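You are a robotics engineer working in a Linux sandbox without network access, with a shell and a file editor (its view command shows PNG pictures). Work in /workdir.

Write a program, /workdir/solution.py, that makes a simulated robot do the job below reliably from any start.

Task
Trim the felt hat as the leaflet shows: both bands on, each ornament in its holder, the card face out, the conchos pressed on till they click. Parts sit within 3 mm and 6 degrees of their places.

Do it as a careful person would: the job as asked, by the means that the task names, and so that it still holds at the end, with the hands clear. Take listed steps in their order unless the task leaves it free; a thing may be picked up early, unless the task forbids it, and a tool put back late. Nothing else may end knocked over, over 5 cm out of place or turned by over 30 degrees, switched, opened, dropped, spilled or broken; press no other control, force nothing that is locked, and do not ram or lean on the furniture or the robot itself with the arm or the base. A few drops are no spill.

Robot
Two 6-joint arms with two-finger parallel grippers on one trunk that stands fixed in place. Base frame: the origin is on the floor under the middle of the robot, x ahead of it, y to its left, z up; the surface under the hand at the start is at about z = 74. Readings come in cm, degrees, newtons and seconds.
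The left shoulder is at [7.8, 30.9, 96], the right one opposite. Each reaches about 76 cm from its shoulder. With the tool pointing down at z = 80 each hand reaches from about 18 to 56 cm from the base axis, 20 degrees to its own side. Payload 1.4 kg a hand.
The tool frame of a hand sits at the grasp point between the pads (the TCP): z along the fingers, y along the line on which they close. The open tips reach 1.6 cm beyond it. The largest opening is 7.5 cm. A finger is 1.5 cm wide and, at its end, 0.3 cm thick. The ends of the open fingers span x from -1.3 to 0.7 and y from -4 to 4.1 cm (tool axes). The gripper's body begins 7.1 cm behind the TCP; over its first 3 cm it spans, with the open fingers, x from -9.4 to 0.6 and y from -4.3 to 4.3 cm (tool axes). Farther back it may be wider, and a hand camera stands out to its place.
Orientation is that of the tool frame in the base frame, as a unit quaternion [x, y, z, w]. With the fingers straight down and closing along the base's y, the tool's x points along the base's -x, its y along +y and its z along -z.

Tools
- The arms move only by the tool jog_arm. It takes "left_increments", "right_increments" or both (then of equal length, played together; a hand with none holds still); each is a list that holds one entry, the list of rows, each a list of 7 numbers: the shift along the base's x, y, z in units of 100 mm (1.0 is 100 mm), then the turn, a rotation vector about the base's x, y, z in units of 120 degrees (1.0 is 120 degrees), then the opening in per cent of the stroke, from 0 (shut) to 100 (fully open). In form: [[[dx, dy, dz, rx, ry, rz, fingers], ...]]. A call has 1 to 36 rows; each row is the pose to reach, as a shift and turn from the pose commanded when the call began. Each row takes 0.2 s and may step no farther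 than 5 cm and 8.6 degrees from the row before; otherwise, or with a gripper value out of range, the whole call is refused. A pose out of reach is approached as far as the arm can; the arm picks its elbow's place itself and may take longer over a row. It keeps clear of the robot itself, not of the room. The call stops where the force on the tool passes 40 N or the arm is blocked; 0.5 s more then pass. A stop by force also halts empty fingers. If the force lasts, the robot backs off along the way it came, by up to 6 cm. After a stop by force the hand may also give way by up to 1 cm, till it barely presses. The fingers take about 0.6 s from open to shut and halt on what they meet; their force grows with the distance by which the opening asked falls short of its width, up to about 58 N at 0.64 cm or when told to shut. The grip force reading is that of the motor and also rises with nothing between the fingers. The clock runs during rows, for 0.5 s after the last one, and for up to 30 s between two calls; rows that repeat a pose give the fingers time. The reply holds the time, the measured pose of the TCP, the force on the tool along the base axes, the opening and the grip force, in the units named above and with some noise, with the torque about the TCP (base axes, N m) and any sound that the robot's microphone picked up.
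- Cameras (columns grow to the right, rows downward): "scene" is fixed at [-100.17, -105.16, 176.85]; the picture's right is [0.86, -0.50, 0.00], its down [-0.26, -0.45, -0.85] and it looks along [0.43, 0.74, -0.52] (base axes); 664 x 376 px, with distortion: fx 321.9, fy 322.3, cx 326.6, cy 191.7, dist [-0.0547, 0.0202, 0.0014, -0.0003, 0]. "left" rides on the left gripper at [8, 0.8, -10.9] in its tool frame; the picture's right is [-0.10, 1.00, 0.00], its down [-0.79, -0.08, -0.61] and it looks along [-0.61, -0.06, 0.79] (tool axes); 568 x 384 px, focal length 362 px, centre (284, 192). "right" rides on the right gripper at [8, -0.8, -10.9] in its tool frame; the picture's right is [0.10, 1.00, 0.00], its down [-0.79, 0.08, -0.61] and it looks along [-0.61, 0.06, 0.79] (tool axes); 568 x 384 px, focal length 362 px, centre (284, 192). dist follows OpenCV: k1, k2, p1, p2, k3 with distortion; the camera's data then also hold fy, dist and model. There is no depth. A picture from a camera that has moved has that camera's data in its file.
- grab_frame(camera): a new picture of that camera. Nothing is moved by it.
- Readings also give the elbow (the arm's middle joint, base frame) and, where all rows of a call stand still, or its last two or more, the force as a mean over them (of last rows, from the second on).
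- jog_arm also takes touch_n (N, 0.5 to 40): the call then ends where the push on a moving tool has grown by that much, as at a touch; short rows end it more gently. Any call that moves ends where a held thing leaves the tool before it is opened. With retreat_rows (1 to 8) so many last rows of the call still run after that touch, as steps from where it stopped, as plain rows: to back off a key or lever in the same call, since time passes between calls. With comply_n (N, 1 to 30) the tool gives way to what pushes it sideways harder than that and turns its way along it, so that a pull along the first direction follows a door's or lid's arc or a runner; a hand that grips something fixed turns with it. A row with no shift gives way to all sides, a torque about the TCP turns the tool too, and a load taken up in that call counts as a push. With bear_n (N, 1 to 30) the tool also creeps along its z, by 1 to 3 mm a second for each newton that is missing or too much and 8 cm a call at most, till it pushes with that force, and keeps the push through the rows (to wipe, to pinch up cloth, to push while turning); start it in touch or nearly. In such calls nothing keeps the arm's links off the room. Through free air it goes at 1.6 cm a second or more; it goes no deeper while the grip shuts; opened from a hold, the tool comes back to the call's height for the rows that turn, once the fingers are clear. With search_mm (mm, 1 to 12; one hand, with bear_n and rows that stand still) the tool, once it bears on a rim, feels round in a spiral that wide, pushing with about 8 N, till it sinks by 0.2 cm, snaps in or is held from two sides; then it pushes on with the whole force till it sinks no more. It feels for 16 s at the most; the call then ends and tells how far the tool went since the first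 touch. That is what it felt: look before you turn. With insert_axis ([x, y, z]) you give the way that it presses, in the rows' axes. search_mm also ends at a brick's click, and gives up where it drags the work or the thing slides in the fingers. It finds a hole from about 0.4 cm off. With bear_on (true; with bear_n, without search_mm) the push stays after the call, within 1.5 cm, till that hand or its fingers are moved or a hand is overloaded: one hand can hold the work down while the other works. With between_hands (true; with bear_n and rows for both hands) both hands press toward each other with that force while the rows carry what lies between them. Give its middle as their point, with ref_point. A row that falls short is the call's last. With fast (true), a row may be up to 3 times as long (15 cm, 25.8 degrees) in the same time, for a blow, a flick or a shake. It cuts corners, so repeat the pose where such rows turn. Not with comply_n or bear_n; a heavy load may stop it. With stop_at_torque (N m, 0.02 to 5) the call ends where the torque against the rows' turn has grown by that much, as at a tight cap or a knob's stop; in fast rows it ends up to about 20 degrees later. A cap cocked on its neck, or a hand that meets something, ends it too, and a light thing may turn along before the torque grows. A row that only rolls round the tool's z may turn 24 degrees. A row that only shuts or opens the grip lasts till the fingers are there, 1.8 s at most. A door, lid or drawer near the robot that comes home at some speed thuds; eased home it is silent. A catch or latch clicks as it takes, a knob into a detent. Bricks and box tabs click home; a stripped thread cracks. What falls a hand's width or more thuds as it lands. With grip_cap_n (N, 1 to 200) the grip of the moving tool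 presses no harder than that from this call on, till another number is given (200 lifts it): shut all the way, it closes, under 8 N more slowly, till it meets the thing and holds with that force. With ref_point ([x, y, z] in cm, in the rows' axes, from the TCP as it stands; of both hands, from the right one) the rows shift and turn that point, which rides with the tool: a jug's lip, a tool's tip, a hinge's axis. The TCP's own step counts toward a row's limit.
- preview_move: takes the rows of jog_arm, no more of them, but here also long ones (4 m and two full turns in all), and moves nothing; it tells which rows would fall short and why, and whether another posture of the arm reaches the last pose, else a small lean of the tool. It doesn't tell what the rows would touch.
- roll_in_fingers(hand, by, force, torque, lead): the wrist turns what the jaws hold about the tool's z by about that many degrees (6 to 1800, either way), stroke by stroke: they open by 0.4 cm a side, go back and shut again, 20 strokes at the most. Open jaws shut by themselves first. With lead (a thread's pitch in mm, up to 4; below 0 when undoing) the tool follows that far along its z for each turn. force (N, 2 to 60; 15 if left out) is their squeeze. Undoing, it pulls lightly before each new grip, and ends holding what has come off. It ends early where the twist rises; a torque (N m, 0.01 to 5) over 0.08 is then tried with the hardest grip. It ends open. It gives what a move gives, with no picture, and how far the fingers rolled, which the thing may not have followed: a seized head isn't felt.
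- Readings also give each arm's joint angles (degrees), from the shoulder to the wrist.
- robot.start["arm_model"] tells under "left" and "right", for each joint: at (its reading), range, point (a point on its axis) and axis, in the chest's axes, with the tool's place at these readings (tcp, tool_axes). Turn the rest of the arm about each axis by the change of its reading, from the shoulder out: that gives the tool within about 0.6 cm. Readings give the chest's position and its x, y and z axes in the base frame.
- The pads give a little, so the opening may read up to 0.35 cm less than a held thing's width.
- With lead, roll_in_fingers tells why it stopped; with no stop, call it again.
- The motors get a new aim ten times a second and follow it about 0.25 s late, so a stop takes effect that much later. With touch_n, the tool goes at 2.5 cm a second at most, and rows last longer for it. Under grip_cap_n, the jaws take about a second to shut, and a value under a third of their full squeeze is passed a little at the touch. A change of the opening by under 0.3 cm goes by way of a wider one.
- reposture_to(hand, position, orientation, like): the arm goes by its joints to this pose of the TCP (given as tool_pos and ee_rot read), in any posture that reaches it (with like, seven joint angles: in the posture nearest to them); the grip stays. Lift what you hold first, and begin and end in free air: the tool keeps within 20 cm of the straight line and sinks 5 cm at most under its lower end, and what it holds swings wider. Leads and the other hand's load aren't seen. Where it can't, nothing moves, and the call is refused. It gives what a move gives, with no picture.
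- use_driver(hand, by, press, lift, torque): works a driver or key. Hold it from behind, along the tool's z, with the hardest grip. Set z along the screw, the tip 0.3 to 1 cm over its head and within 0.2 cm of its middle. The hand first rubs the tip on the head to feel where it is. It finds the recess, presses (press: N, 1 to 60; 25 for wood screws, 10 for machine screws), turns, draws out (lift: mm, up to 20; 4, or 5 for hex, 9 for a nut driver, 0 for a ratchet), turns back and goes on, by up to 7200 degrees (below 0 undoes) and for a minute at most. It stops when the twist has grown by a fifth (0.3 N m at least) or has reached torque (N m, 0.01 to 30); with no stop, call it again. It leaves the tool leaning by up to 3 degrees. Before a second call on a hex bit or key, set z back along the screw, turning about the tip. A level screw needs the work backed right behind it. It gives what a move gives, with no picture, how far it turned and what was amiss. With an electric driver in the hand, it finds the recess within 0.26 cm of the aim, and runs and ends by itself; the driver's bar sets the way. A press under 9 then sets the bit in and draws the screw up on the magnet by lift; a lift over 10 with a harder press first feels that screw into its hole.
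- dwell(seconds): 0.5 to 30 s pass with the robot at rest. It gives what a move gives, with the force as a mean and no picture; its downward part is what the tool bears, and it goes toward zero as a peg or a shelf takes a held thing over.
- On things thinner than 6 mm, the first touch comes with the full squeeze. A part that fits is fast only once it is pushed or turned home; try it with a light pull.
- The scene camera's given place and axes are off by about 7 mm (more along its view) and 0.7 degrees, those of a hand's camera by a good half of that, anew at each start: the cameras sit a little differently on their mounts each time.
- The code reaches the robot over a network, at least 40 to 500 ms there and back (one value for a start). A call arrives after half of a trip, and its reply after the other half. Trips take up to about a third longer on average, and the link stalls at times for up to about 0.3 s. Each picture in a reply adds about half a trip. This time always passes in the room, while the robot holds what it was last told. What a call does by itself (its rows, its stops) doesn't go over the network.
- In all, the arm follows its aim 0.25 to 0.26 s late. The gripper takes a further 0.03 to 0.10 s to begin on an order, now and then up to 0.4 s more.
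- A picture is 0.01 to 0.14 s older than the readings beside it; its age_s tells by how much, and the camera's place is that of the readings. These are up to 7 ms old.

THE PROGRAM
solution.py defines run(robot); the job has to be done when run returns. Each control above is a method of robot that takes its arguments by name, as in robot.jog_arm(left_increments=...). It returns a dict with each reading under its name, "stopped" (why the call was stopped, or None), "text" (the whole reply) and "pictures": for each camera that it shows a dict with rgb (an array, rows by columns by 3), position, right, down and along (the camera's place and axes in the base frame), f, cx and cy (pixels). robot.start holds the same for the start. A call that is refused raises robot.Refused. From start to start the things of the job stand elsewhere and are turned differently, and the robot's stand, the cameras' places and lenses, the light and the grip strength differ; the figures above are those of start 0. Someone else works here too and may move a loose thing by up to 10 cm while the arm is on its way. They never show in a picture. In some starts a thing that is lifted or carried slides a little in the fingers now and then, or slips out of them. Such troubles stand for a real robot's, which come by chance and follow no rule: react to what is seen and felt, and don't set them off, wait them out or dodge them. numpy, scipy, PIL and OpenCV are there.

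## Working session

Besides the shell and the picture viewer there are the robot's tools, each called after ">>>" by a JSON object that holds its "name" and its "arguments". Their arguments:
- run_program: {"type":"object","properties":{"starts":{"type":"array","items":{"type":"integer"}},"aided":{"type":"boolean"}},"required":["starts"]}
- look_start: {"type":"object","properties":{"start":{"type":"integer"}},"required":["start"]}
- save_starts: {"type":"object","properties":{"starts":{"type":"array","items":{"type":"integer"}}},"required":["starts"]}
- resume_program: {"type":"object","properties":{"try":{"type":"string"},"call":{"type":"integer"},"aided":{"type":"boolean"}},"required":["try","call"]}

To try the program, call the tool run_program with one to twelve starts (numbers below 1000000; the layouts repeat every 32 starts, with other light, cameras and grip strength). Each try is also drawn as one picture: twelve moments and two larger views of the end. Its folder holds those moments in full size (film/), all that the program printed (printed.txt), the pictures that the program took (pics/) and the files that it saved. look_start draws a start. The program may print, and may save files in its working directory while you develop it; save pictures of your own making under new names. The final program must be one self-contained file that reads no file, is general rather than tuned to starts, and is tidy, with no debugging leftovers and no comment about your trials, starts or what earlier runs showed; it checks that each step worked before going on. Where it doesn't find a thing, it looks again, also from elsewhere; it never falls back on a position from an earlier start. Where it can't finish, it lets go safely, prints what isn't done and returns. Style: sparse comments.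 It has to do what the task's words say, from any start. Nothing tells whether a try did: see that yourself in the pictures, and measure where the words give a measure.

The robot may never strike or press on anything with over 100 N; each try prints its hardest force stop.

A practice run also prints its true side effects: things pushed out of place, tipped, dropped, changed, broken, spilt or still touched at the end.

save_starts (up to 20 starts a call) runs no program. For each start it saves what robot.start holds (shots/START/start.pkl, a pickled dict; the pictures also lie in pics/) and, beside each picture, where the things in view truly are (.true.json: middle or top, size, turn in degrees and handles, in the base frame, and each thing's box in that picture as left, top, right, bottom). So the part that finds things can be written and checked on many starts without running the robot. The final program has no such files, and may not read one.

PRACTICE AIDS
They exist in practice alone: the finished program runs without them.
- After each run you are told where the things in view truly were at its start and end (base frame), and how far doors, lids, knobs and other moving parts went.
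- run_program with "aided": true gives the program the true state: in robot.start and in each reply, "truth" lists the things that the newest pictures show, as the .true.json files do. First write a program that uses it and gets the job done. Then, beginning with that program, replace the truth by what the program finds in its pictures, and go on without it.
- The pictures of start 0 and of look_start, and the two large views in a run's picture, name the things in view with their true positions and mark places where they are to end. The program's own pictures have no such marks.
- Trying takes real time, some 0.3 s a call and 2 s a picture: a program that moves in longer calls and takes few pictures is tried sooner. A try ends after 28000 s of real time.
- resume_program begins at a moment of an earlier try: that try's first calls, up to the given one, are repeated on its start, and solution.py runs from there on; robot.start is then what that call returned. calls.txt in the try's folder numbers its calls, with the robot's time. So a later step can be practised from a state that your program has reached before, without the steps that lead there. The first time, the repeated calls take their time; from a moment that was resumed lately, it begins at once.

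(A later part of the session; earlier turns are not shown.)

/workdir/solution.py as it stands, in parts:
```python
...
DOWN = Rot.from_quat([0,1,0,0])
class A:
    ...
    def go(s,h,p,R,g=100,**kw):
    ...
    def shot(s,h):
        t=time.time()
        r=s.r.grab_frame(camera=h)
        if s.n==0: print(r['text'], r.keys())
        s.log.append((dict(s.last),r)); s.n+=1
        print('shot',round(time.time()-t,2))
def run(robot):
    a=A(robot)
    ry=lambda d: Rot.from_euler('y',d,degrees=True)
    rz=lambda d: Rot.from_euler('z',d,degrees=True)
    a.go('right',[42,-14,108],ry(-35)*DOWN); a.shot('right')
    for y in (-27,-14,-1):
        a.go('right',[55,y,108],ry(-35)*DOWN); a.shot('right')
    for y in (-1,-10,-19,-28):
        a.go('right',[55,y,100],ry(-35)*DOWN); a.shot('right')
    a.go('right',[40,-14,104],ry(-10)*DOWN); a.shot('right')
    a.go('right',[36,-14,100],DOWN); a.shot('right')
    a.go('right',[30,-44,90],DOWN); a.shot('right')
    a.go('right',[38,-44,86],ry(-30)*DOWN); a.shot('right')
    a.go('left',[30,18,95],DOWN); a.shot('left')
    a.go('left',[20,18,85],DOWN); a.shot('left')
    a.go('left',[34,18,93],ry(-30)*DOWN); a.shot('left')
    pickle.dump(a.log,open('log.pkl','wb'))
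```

View /workdir/tmp/a.png

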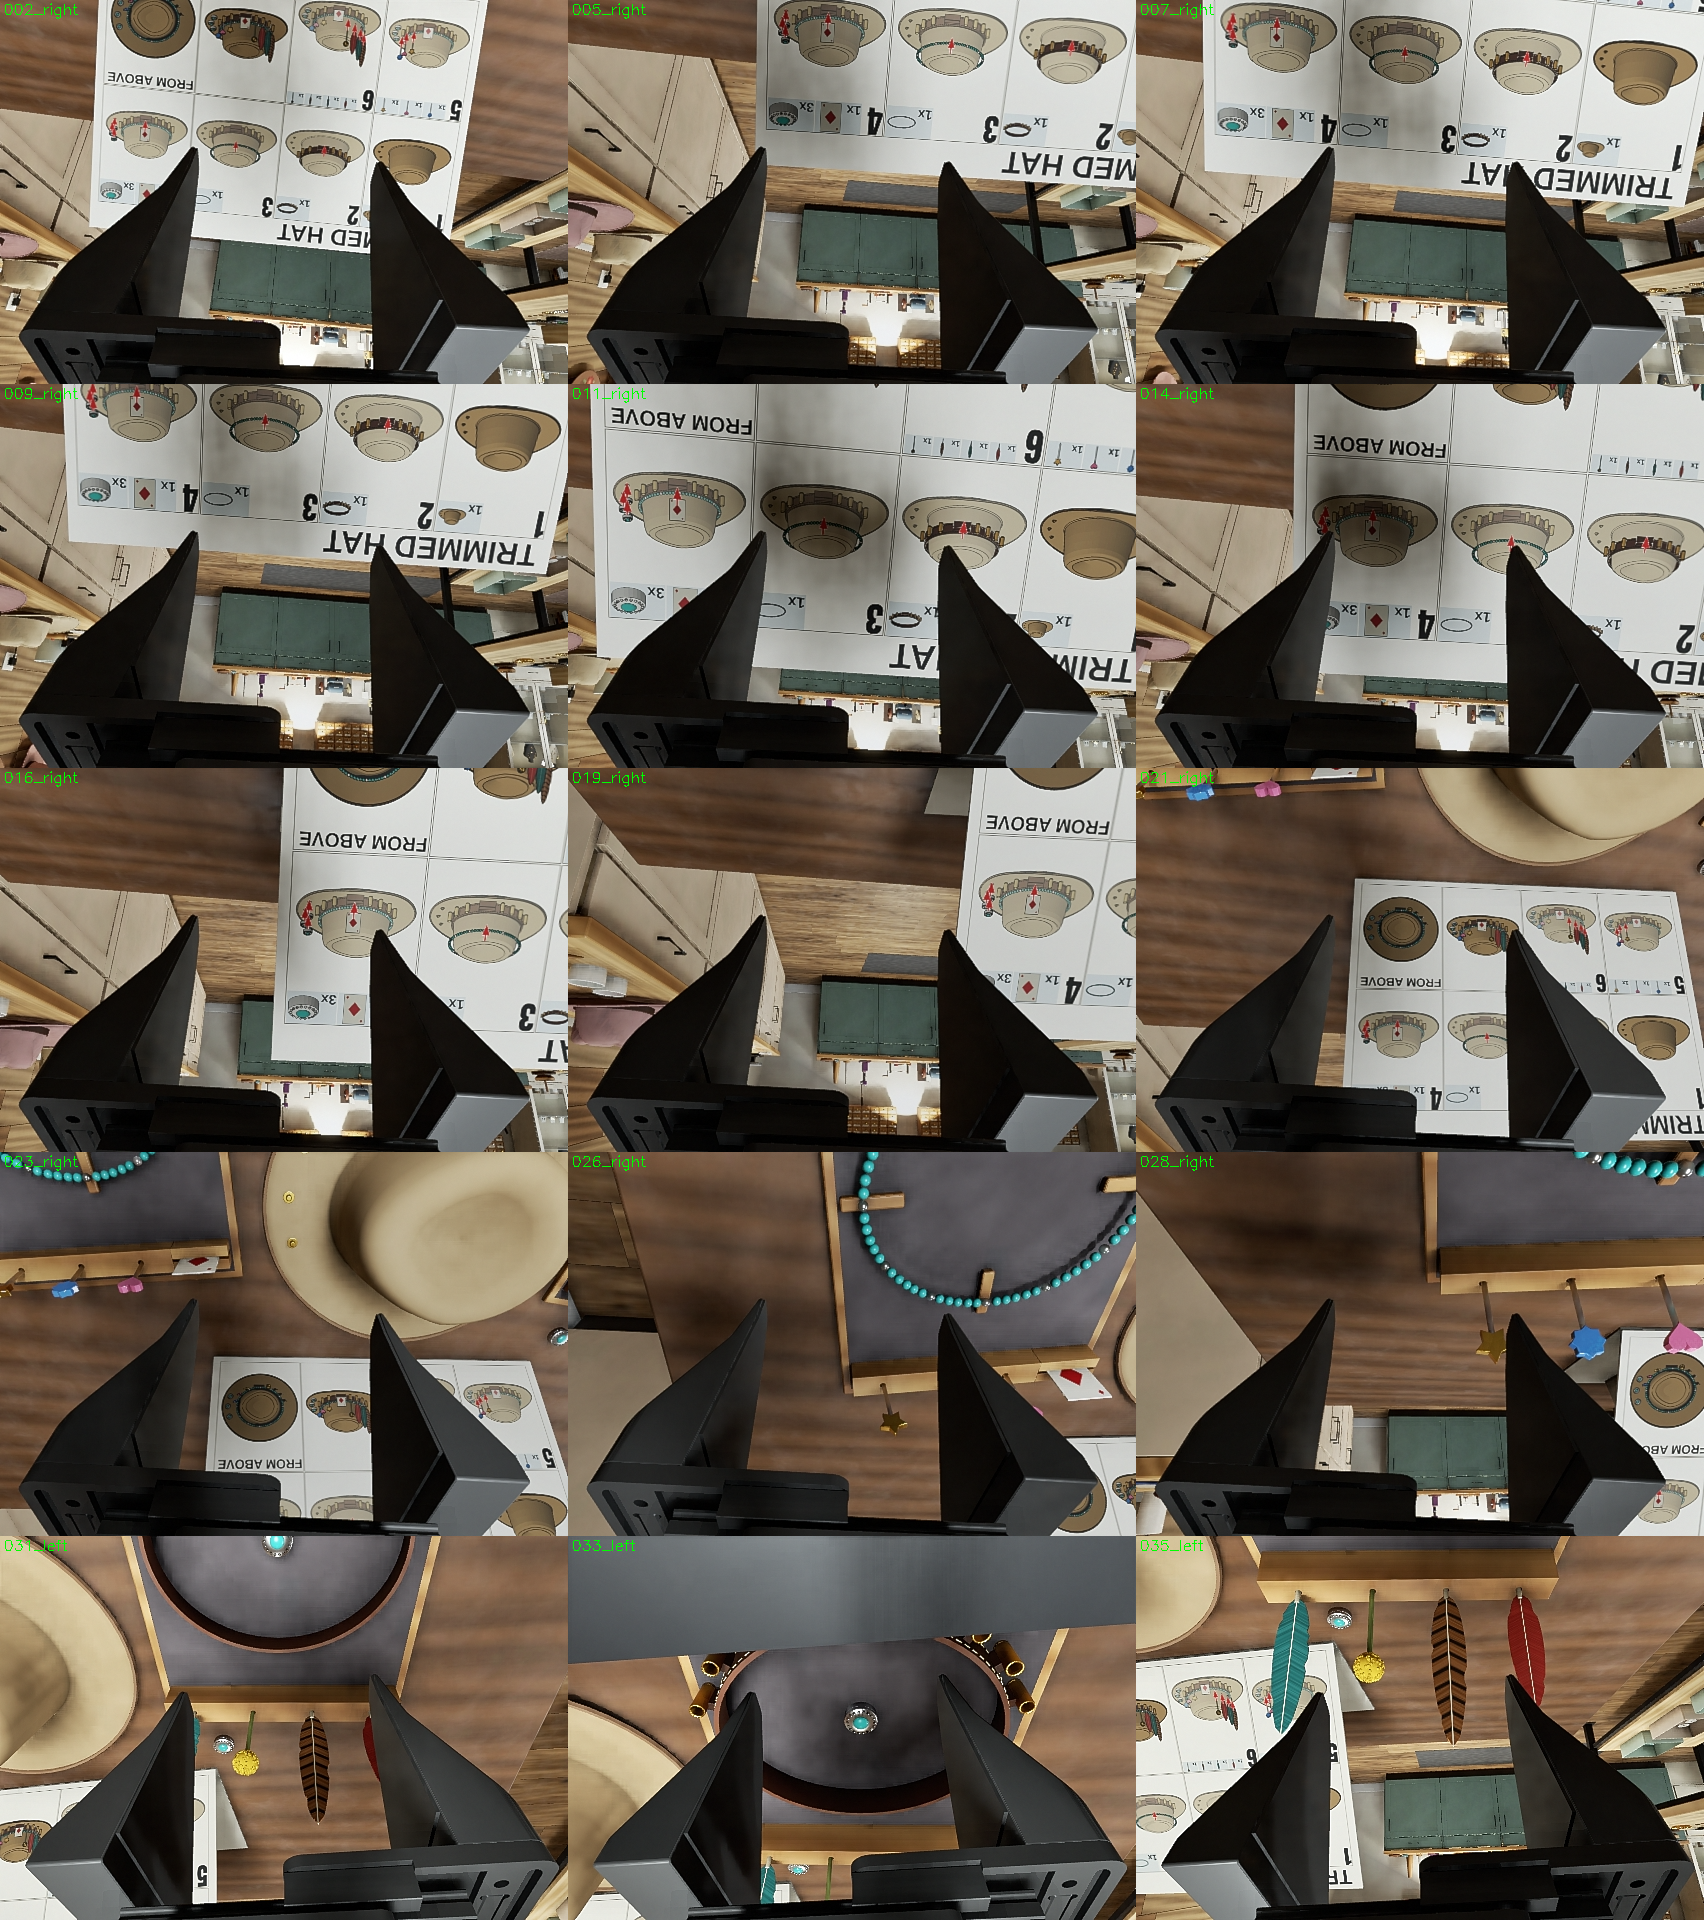

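```bash
cd /workdir; python3 - <<'EOF'
s=open('solution.py').read()
i=s.index("    a.go('right',[42,-14,108]")
s=s[:i]+'''    a.go('right',[48,-28,95],ry(-20)*DOWN)
    for y in (-28,-18.5,-9,0):
        a.go('right',[54,y,84],ry(-20)*DOWN); a.shot('right')
    for y in (0,-9,-18.5,-28):
        a.go('right',[55.5,y,82],ry(-25)*DOWN); a.shot('right')
    a.go('right',[55,-28,90],ry(-25)*DOWN)
    for y in (-28,-18.5,-9):
        a.go('right',[61,y,94.5],ry(-25)*DOWN); a.shot('right')
    pickle.dump(a.log,open('log.pkl','wb'))
'''
open('solution.py','w').write(s)
EOF
```

```text
(no output)
```

>>> {"name": "run_program", "arguments": {"starts": [3]}}

```text
start 3: the program ran to its end; ended at 26 s after 24 calls; force stops 0; side effects: none; picture: runs/005_start3/film.png
truly, at the start (base frame, cm): western felt hat middle [36.2, -14.2, 79.6], turned -90.0 degrees; leather hat band middle [27.2, 17.4, 76.2], turned -95.0 degrees; turquoise bead hat band middle [27.5, -47.3, 76.0], turned -81.0 degrees; barred pheasant feather middle [42.8, 19.3, 82.6], turned -95.0 degrees; teal feather middle [42.1, 7.7, 82.0], turned -95.0 degrees; red feather middle [43.3, 25.1, 81.4], turned -95.0 degrees; dried button flower middle [42.4, 13.5, 80.3], turned -95.0 degrees; heart hat pick middle [43.3, -41.7, 78.5], turned -81.0 degrees; daisy hat pick middle [44.2, -47.4, 78.6], turned -81.0 degrees; small playing card middle [42.1, -36.2, 77.8], turned -81.0 degrees; silver concho middle [53.3, 19.1, 74.5], turned 161.0 degrees; silver concho middle [49.7, 8.8, 74.5], turned 60.0 degrees; hat pick board middle [32.0, -46.6, 75.5], turned -81.0 degrees; hat trimming leaflet middle [64.5, -13.6, 87.3], turned -87.0 degrees; feather board middle [31.0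, 17.5, 75.9], turned -95.0 degrees
truly, at the end (base frame, cm): western felt hat middle [36.2, -14.2, 79.6], turned -90.0 degrees; leather hat band middle [27.2, 17.4, 76.2], turned -95.0 degrees; turquoise bead hat band middle [27.5, -47.3, 76.0], turned -81.0 degrees; barred pheasant feather middle [42.8, 19.3, 82.6], turned -95.0 degrees; teal feather middle [42.1, 7.7, 82.0], turned -95.0 degrees; red feather middle [43.3, 25.1, 81.4], turned -95.0 degrees; dried button flower middle [42.4, 13.5, 80.3], turned -95.0 degrees; small playing card middle [42.1, -36.2, 77.8], turned -81.0 degrees; silver concho middle [53.3, 19.1, 74.5], turned 161.0 degrees; silver concho middle [49.7, 8.8, 74.5], turned 60.0 degrees; hat trimming leaflet middle [64.6, -13.5, 87.3], turned -87.0 degrees; feather board middle [31.0, 17.5, 75.9], turned -95.0 degrees; hat pick board middle [32.0, -46.6, 75.5], turned -81.0 degrees
.0], [0.0, 0.0, 1.0]]
go right [ 54. -28.  84.] -> [53.44, -27.71, 84.19] [-0.1  0.7 -0. ] [2.9, 41.7, 0.0, 79.0, 39.9, 91.1, 2.8] None [] 1.47
time: 4.4
left_tool_pos: [27.93, 44.2, 99.44]
left_ee_rot: [-0.006, 1.0, 0.002, -0.007]
left_wrist_force: [0.0, 0.2, 0.0]
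left_mean force: [0.0, -0.15, -0.4]
left_wrist_torque: [0.0, -0.04, 0.02]
left_grip_width: 7.51
left_gripper_force: 0.1
left_joint angles: [-28.1, 6.5, 0.0, 94.6, 79.5, 90.5, -27.5]
left_elbow: [10.7, 32.28, 122.34]
right_tool_pos: [53.44, -27.71, 84.19]
right_ee_rot: [0.0, 0.986, -0.001, 0.168]
right_wrist_force: [-6.3, 0.5, -0.9]
right_mean force: [-7.14, 0.4, -0.41]
right_wrist_torque: [0.02, 0.05, -0.05]
right_grip_width: 7.49
right_gripper_force: 0.0
right_joint angles: [2.9, 41.7, 0.0, 79.0, 39.9, 91.1, 2.8]
right_elbow: [25.55, -28.81, 115.66]
right joints allow a turn about the tool's z of: [120.0, -120.0]
chest position: [0.0, 0.01, 96.0]
chest axes: [[1.0, 0.0, 0.0], [0.0, 1.0, 0.0], [0.0, 0.0, 1.0]]
taken dict_keys(['stopped', 'text', 'taken', 'pictures'])
shot 1.76
go right [ 54.  -18.5  84. ] -> [54.01, -18.39, 84.66] [ 0.3 -0.7  0.8] [13.9, 44.7, 0.0, 72.9, 42.1, 94.3, 12.5] None [] 1.36
shot 1.66
go right [54. -9. 84.] -> [54.11, -8.86, 84.82] [ 0.7 -0.7  0.7] [24.3, 53.8, 0.0, 56.0, 50.8, 97.6, 22.4] None [] 1.34
shot 1.26
go right [54.  0. 84.] -> [54.0, -1.47, 84.63] [ 0.7 -0.5  0.9] [31.4, 73.4, 0.0, 18.4, 70.1, 99.7, 29.0] None [] 1.22
shot 1.31
go right [55.5  0.  82. ] -> [55.2, -1.52, 81.37] [0.2 1.1 0.2] [31.4, 68.7, 0.0, 35.7, 54.7, 101.9, 29.0] None [] 1.4
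shot 1.81
go right [55.5 -9.  82. ] -> [55.11, -11.21, 80.52] [-1.   1.7 -0.8] [22.3, 54.2, 0.0, 65.7, 38.8, 99.8, 21.1] None [] 1.71
shot 1.24
go right [ 55.5 -18.5  82. ] -> [55.04, -20.55, 80.62] [-0.7  1.8 -0.6] [11.8, 47.1, 0.0, 78.9, 31.4, 95.5, 11.1] None [] 1.49
shot 1.2
go right [ 55.5 -28.   82. ] -> [55.02, -29.94, 80.7] [-0.4  1.9 -0.8] [0.2, 44.8, 0.0, 82.9, 29.3, 90.7, 0.7] None [] 1.38
shot 1.63
go right [ 55. -28.  90.] -> [54.8, -29.96, 88.75] [-0.3  1.1 -0.7] [0.2, 38.0, 0.0, 75.6, 42.5, 90.6, 0.7] None [] 1.28
go right [ 61.  -28.   94.5] -> [61.22, -29.95, 95.52] [-0.3 -2.2 -0.7] [0.2, 60.2, 0.0, 20.8, 71.9, 90.6, 0.6] None [] 1.22
shot 1.34
go right [ 61.  -18.5  94.5] -> [60.39, -25.01, 93.79] [0.  1.1 0.9] [5.4, 65.2, 0.0, 14.1, 76.9, 91.7, 4.2] None [] 1.49
shot 1.58
go right [61.  -9.  94.5] -> [60.45, -22.77, 93.47] [0.1 0.6 0.7] [7.9, 64.1, 0.0, 17.1, 74.6, 92.8, 6.6] None [] 0.95
shot 1.13
```

```bash
cd /workdir; python3 -c "
import cv2,glob,numpy as np
fs=sorted(glob.glob('runs/005_start3/pics/0*_right.png'))[1:]
print(fs)
ims=[cv2.imread(f)[::-1,::-1] for f in fs]
ims=[cv2.resize(i[110:384,110:450],None,fx=2.5,fy=2.5,interpolation=cv2.INTER_CUBIC) for i in ims]
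cv2.imwrite('tmp/a.png',np.vstack([np.hstack([ims[4],ims[5]]),np.hstack([ims[6],ims[7]])]))
cv2.imwrite('tmp/b.png',np.vstack([np.hstack([ims[3],ims[2]]),np.hstack([ims[8],ims[10]])]))
"
```

```text
['runs/005_start3/pics/003_right.png', 'runs/005_start3/pics/006_right.png', 'runs/005_start3/pics/008_right.png', 'runs/005_start3/pics/010_right.png', 'runs/005_start3/pics/013_right.png', 'runs/005_start3/pics/015_right.png', 'runs/005_start3/pics/017_right.png', 'runs/005_start3/pics/020_right.png', 'runs/005_start3/pics/023_right.png', 'runs/005_start3/pics/026_right.png', 'runs/005_start3/pics/028_right.png']
```

View /workdir/tmp/a.png

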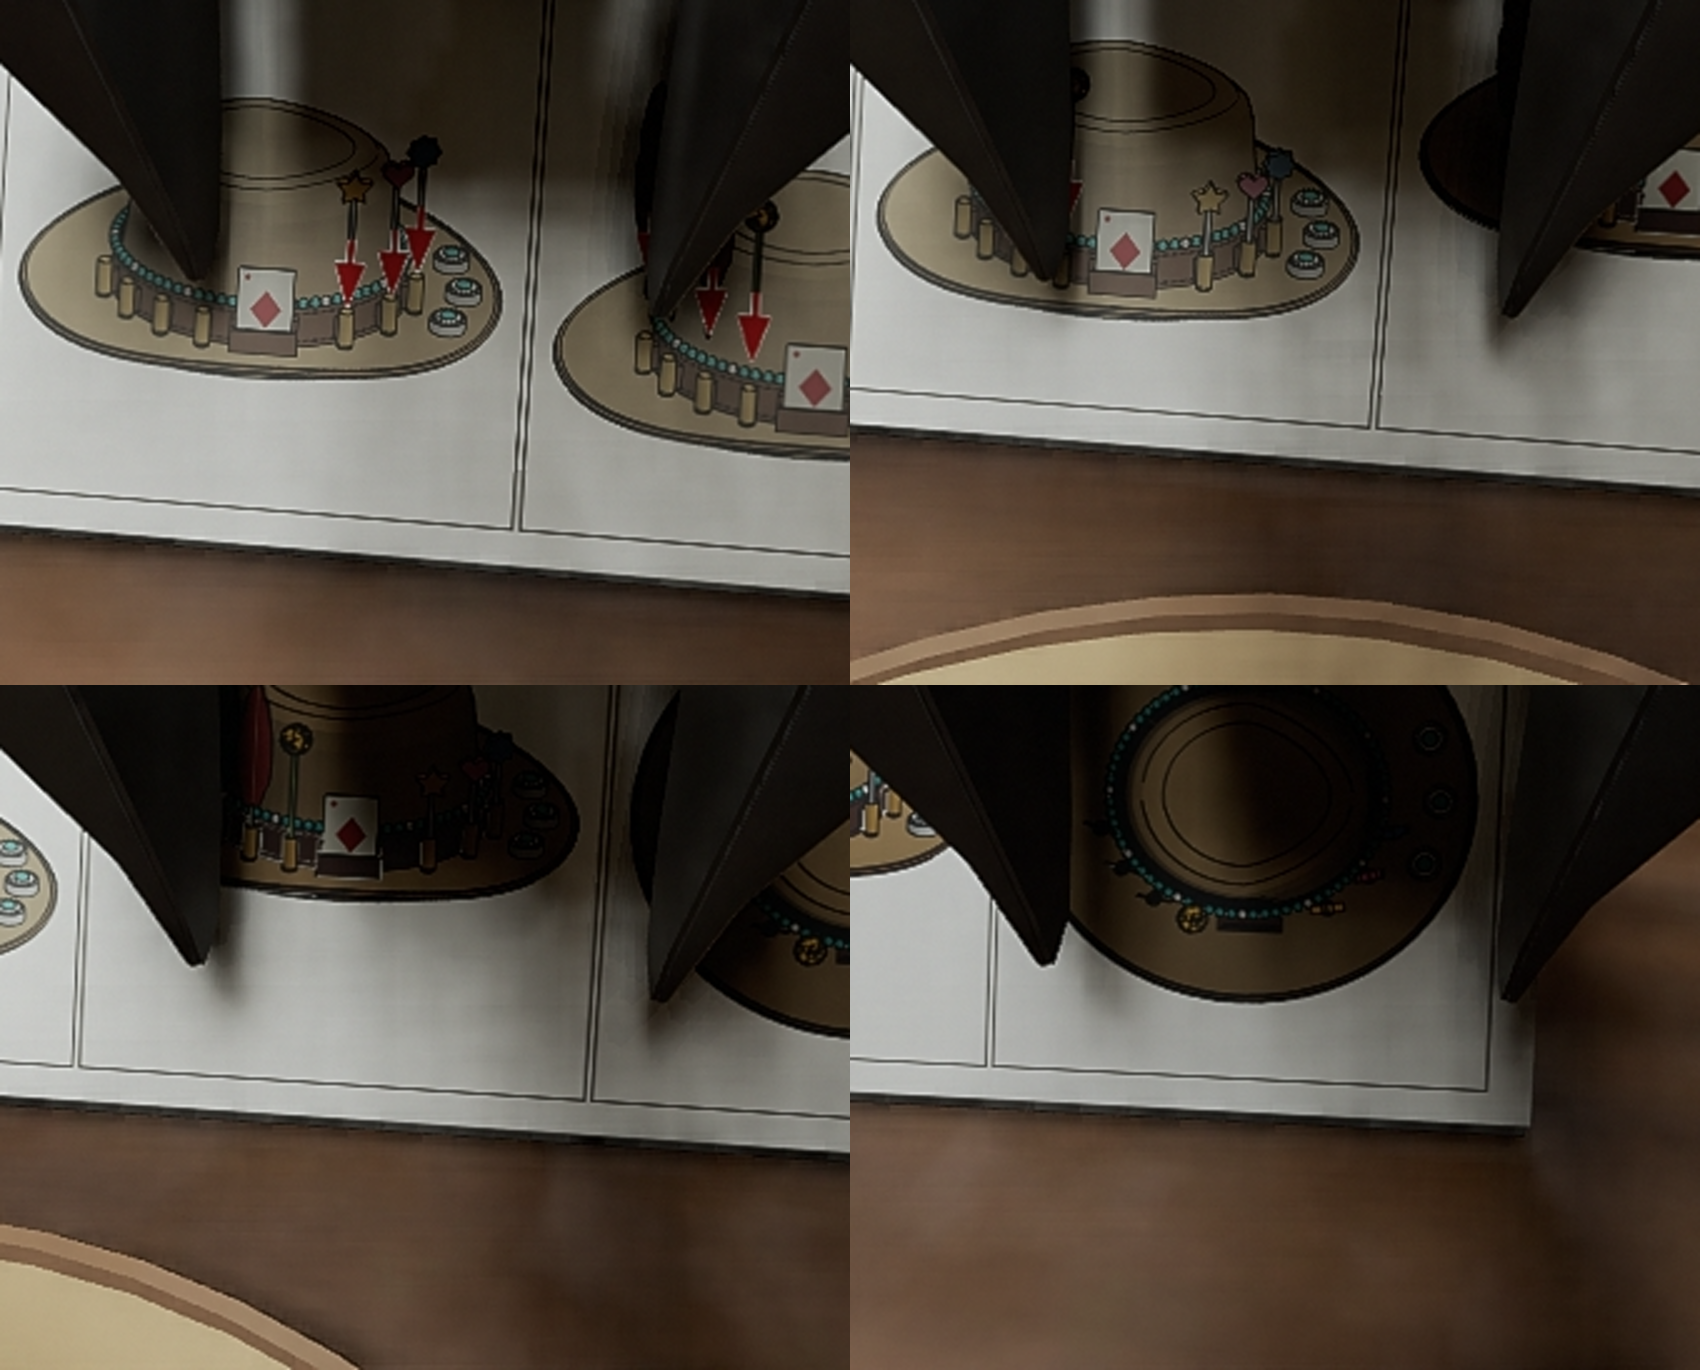

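View /workdir/tmp/b.png

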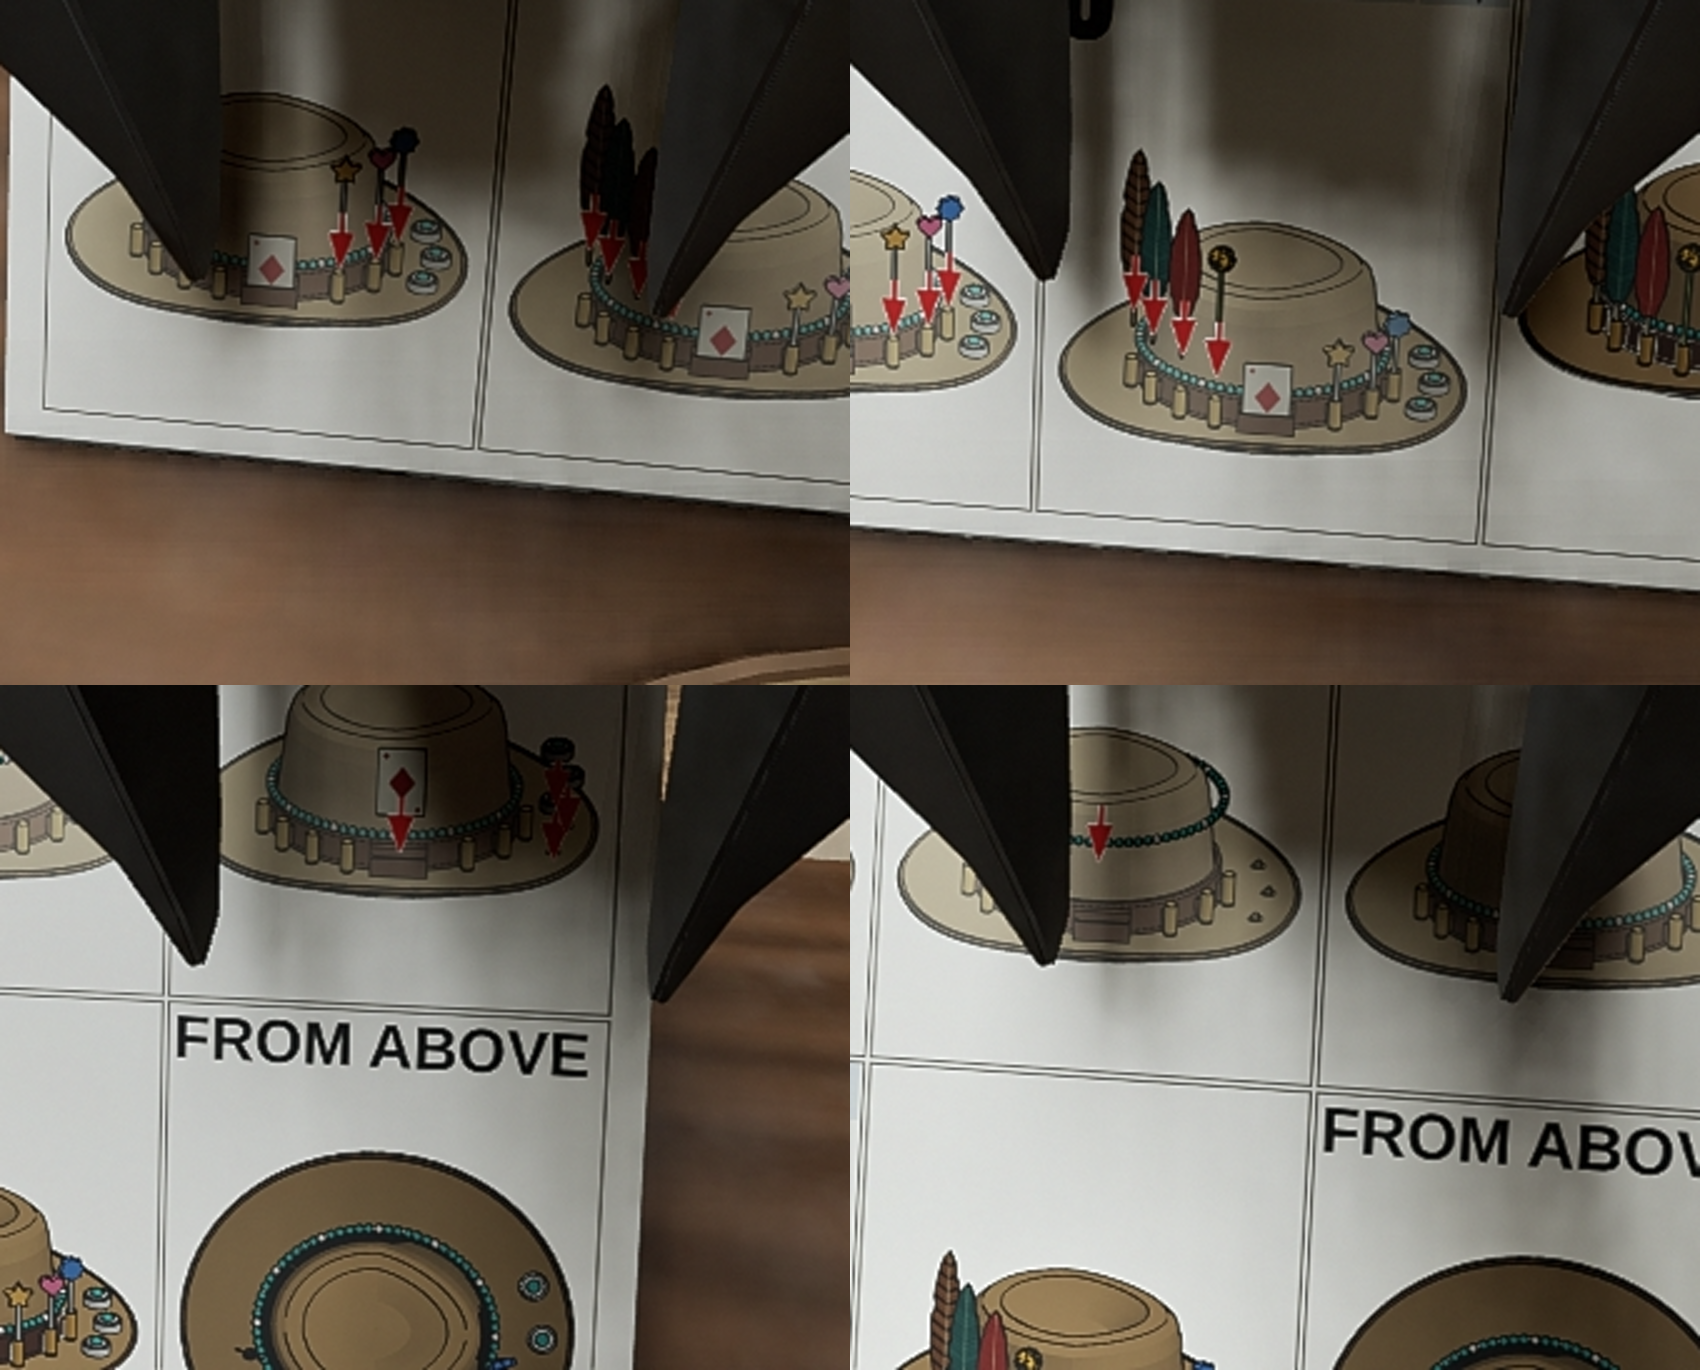

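```bash
cd /workdir; python3 -c "
import cv2,glob,numpy as np
a=cv2.imread('runs/005_start3/pics/020_right.png')[::-1,::-1][110:260,190:390]
b=cv2.imread('runs/005_start3/pics/003_right.png')[::-1,::-1][140:310,190:390]
c=cv2.imread('runs/004_start3/pics/023_right.png')[::-1,::-1][80:180,260:360]
def g(i,s):
    f=i.astype(np.float32)+3; l=cv2.GaussianBlur(f.mean(2),(0,0),9)[...,None]
    return cv2.resize(np.clip(f/l*130,0,255).astype(np.uint8),(850,int(850*i.shape[0]/i.shape[1])),interpolation=cv2.INTER_CUBIC)
a,b=g(a,4),g(b,4)
a=cv2.copyMakeBorder(a,0,b.shape[0]-a.shape[0],0,0,cv2.BORDER_CONSTANT)
cv2.imwrite('tmp/a.png',np.hstack([a,b]))
"
```

```text
(no output)
```

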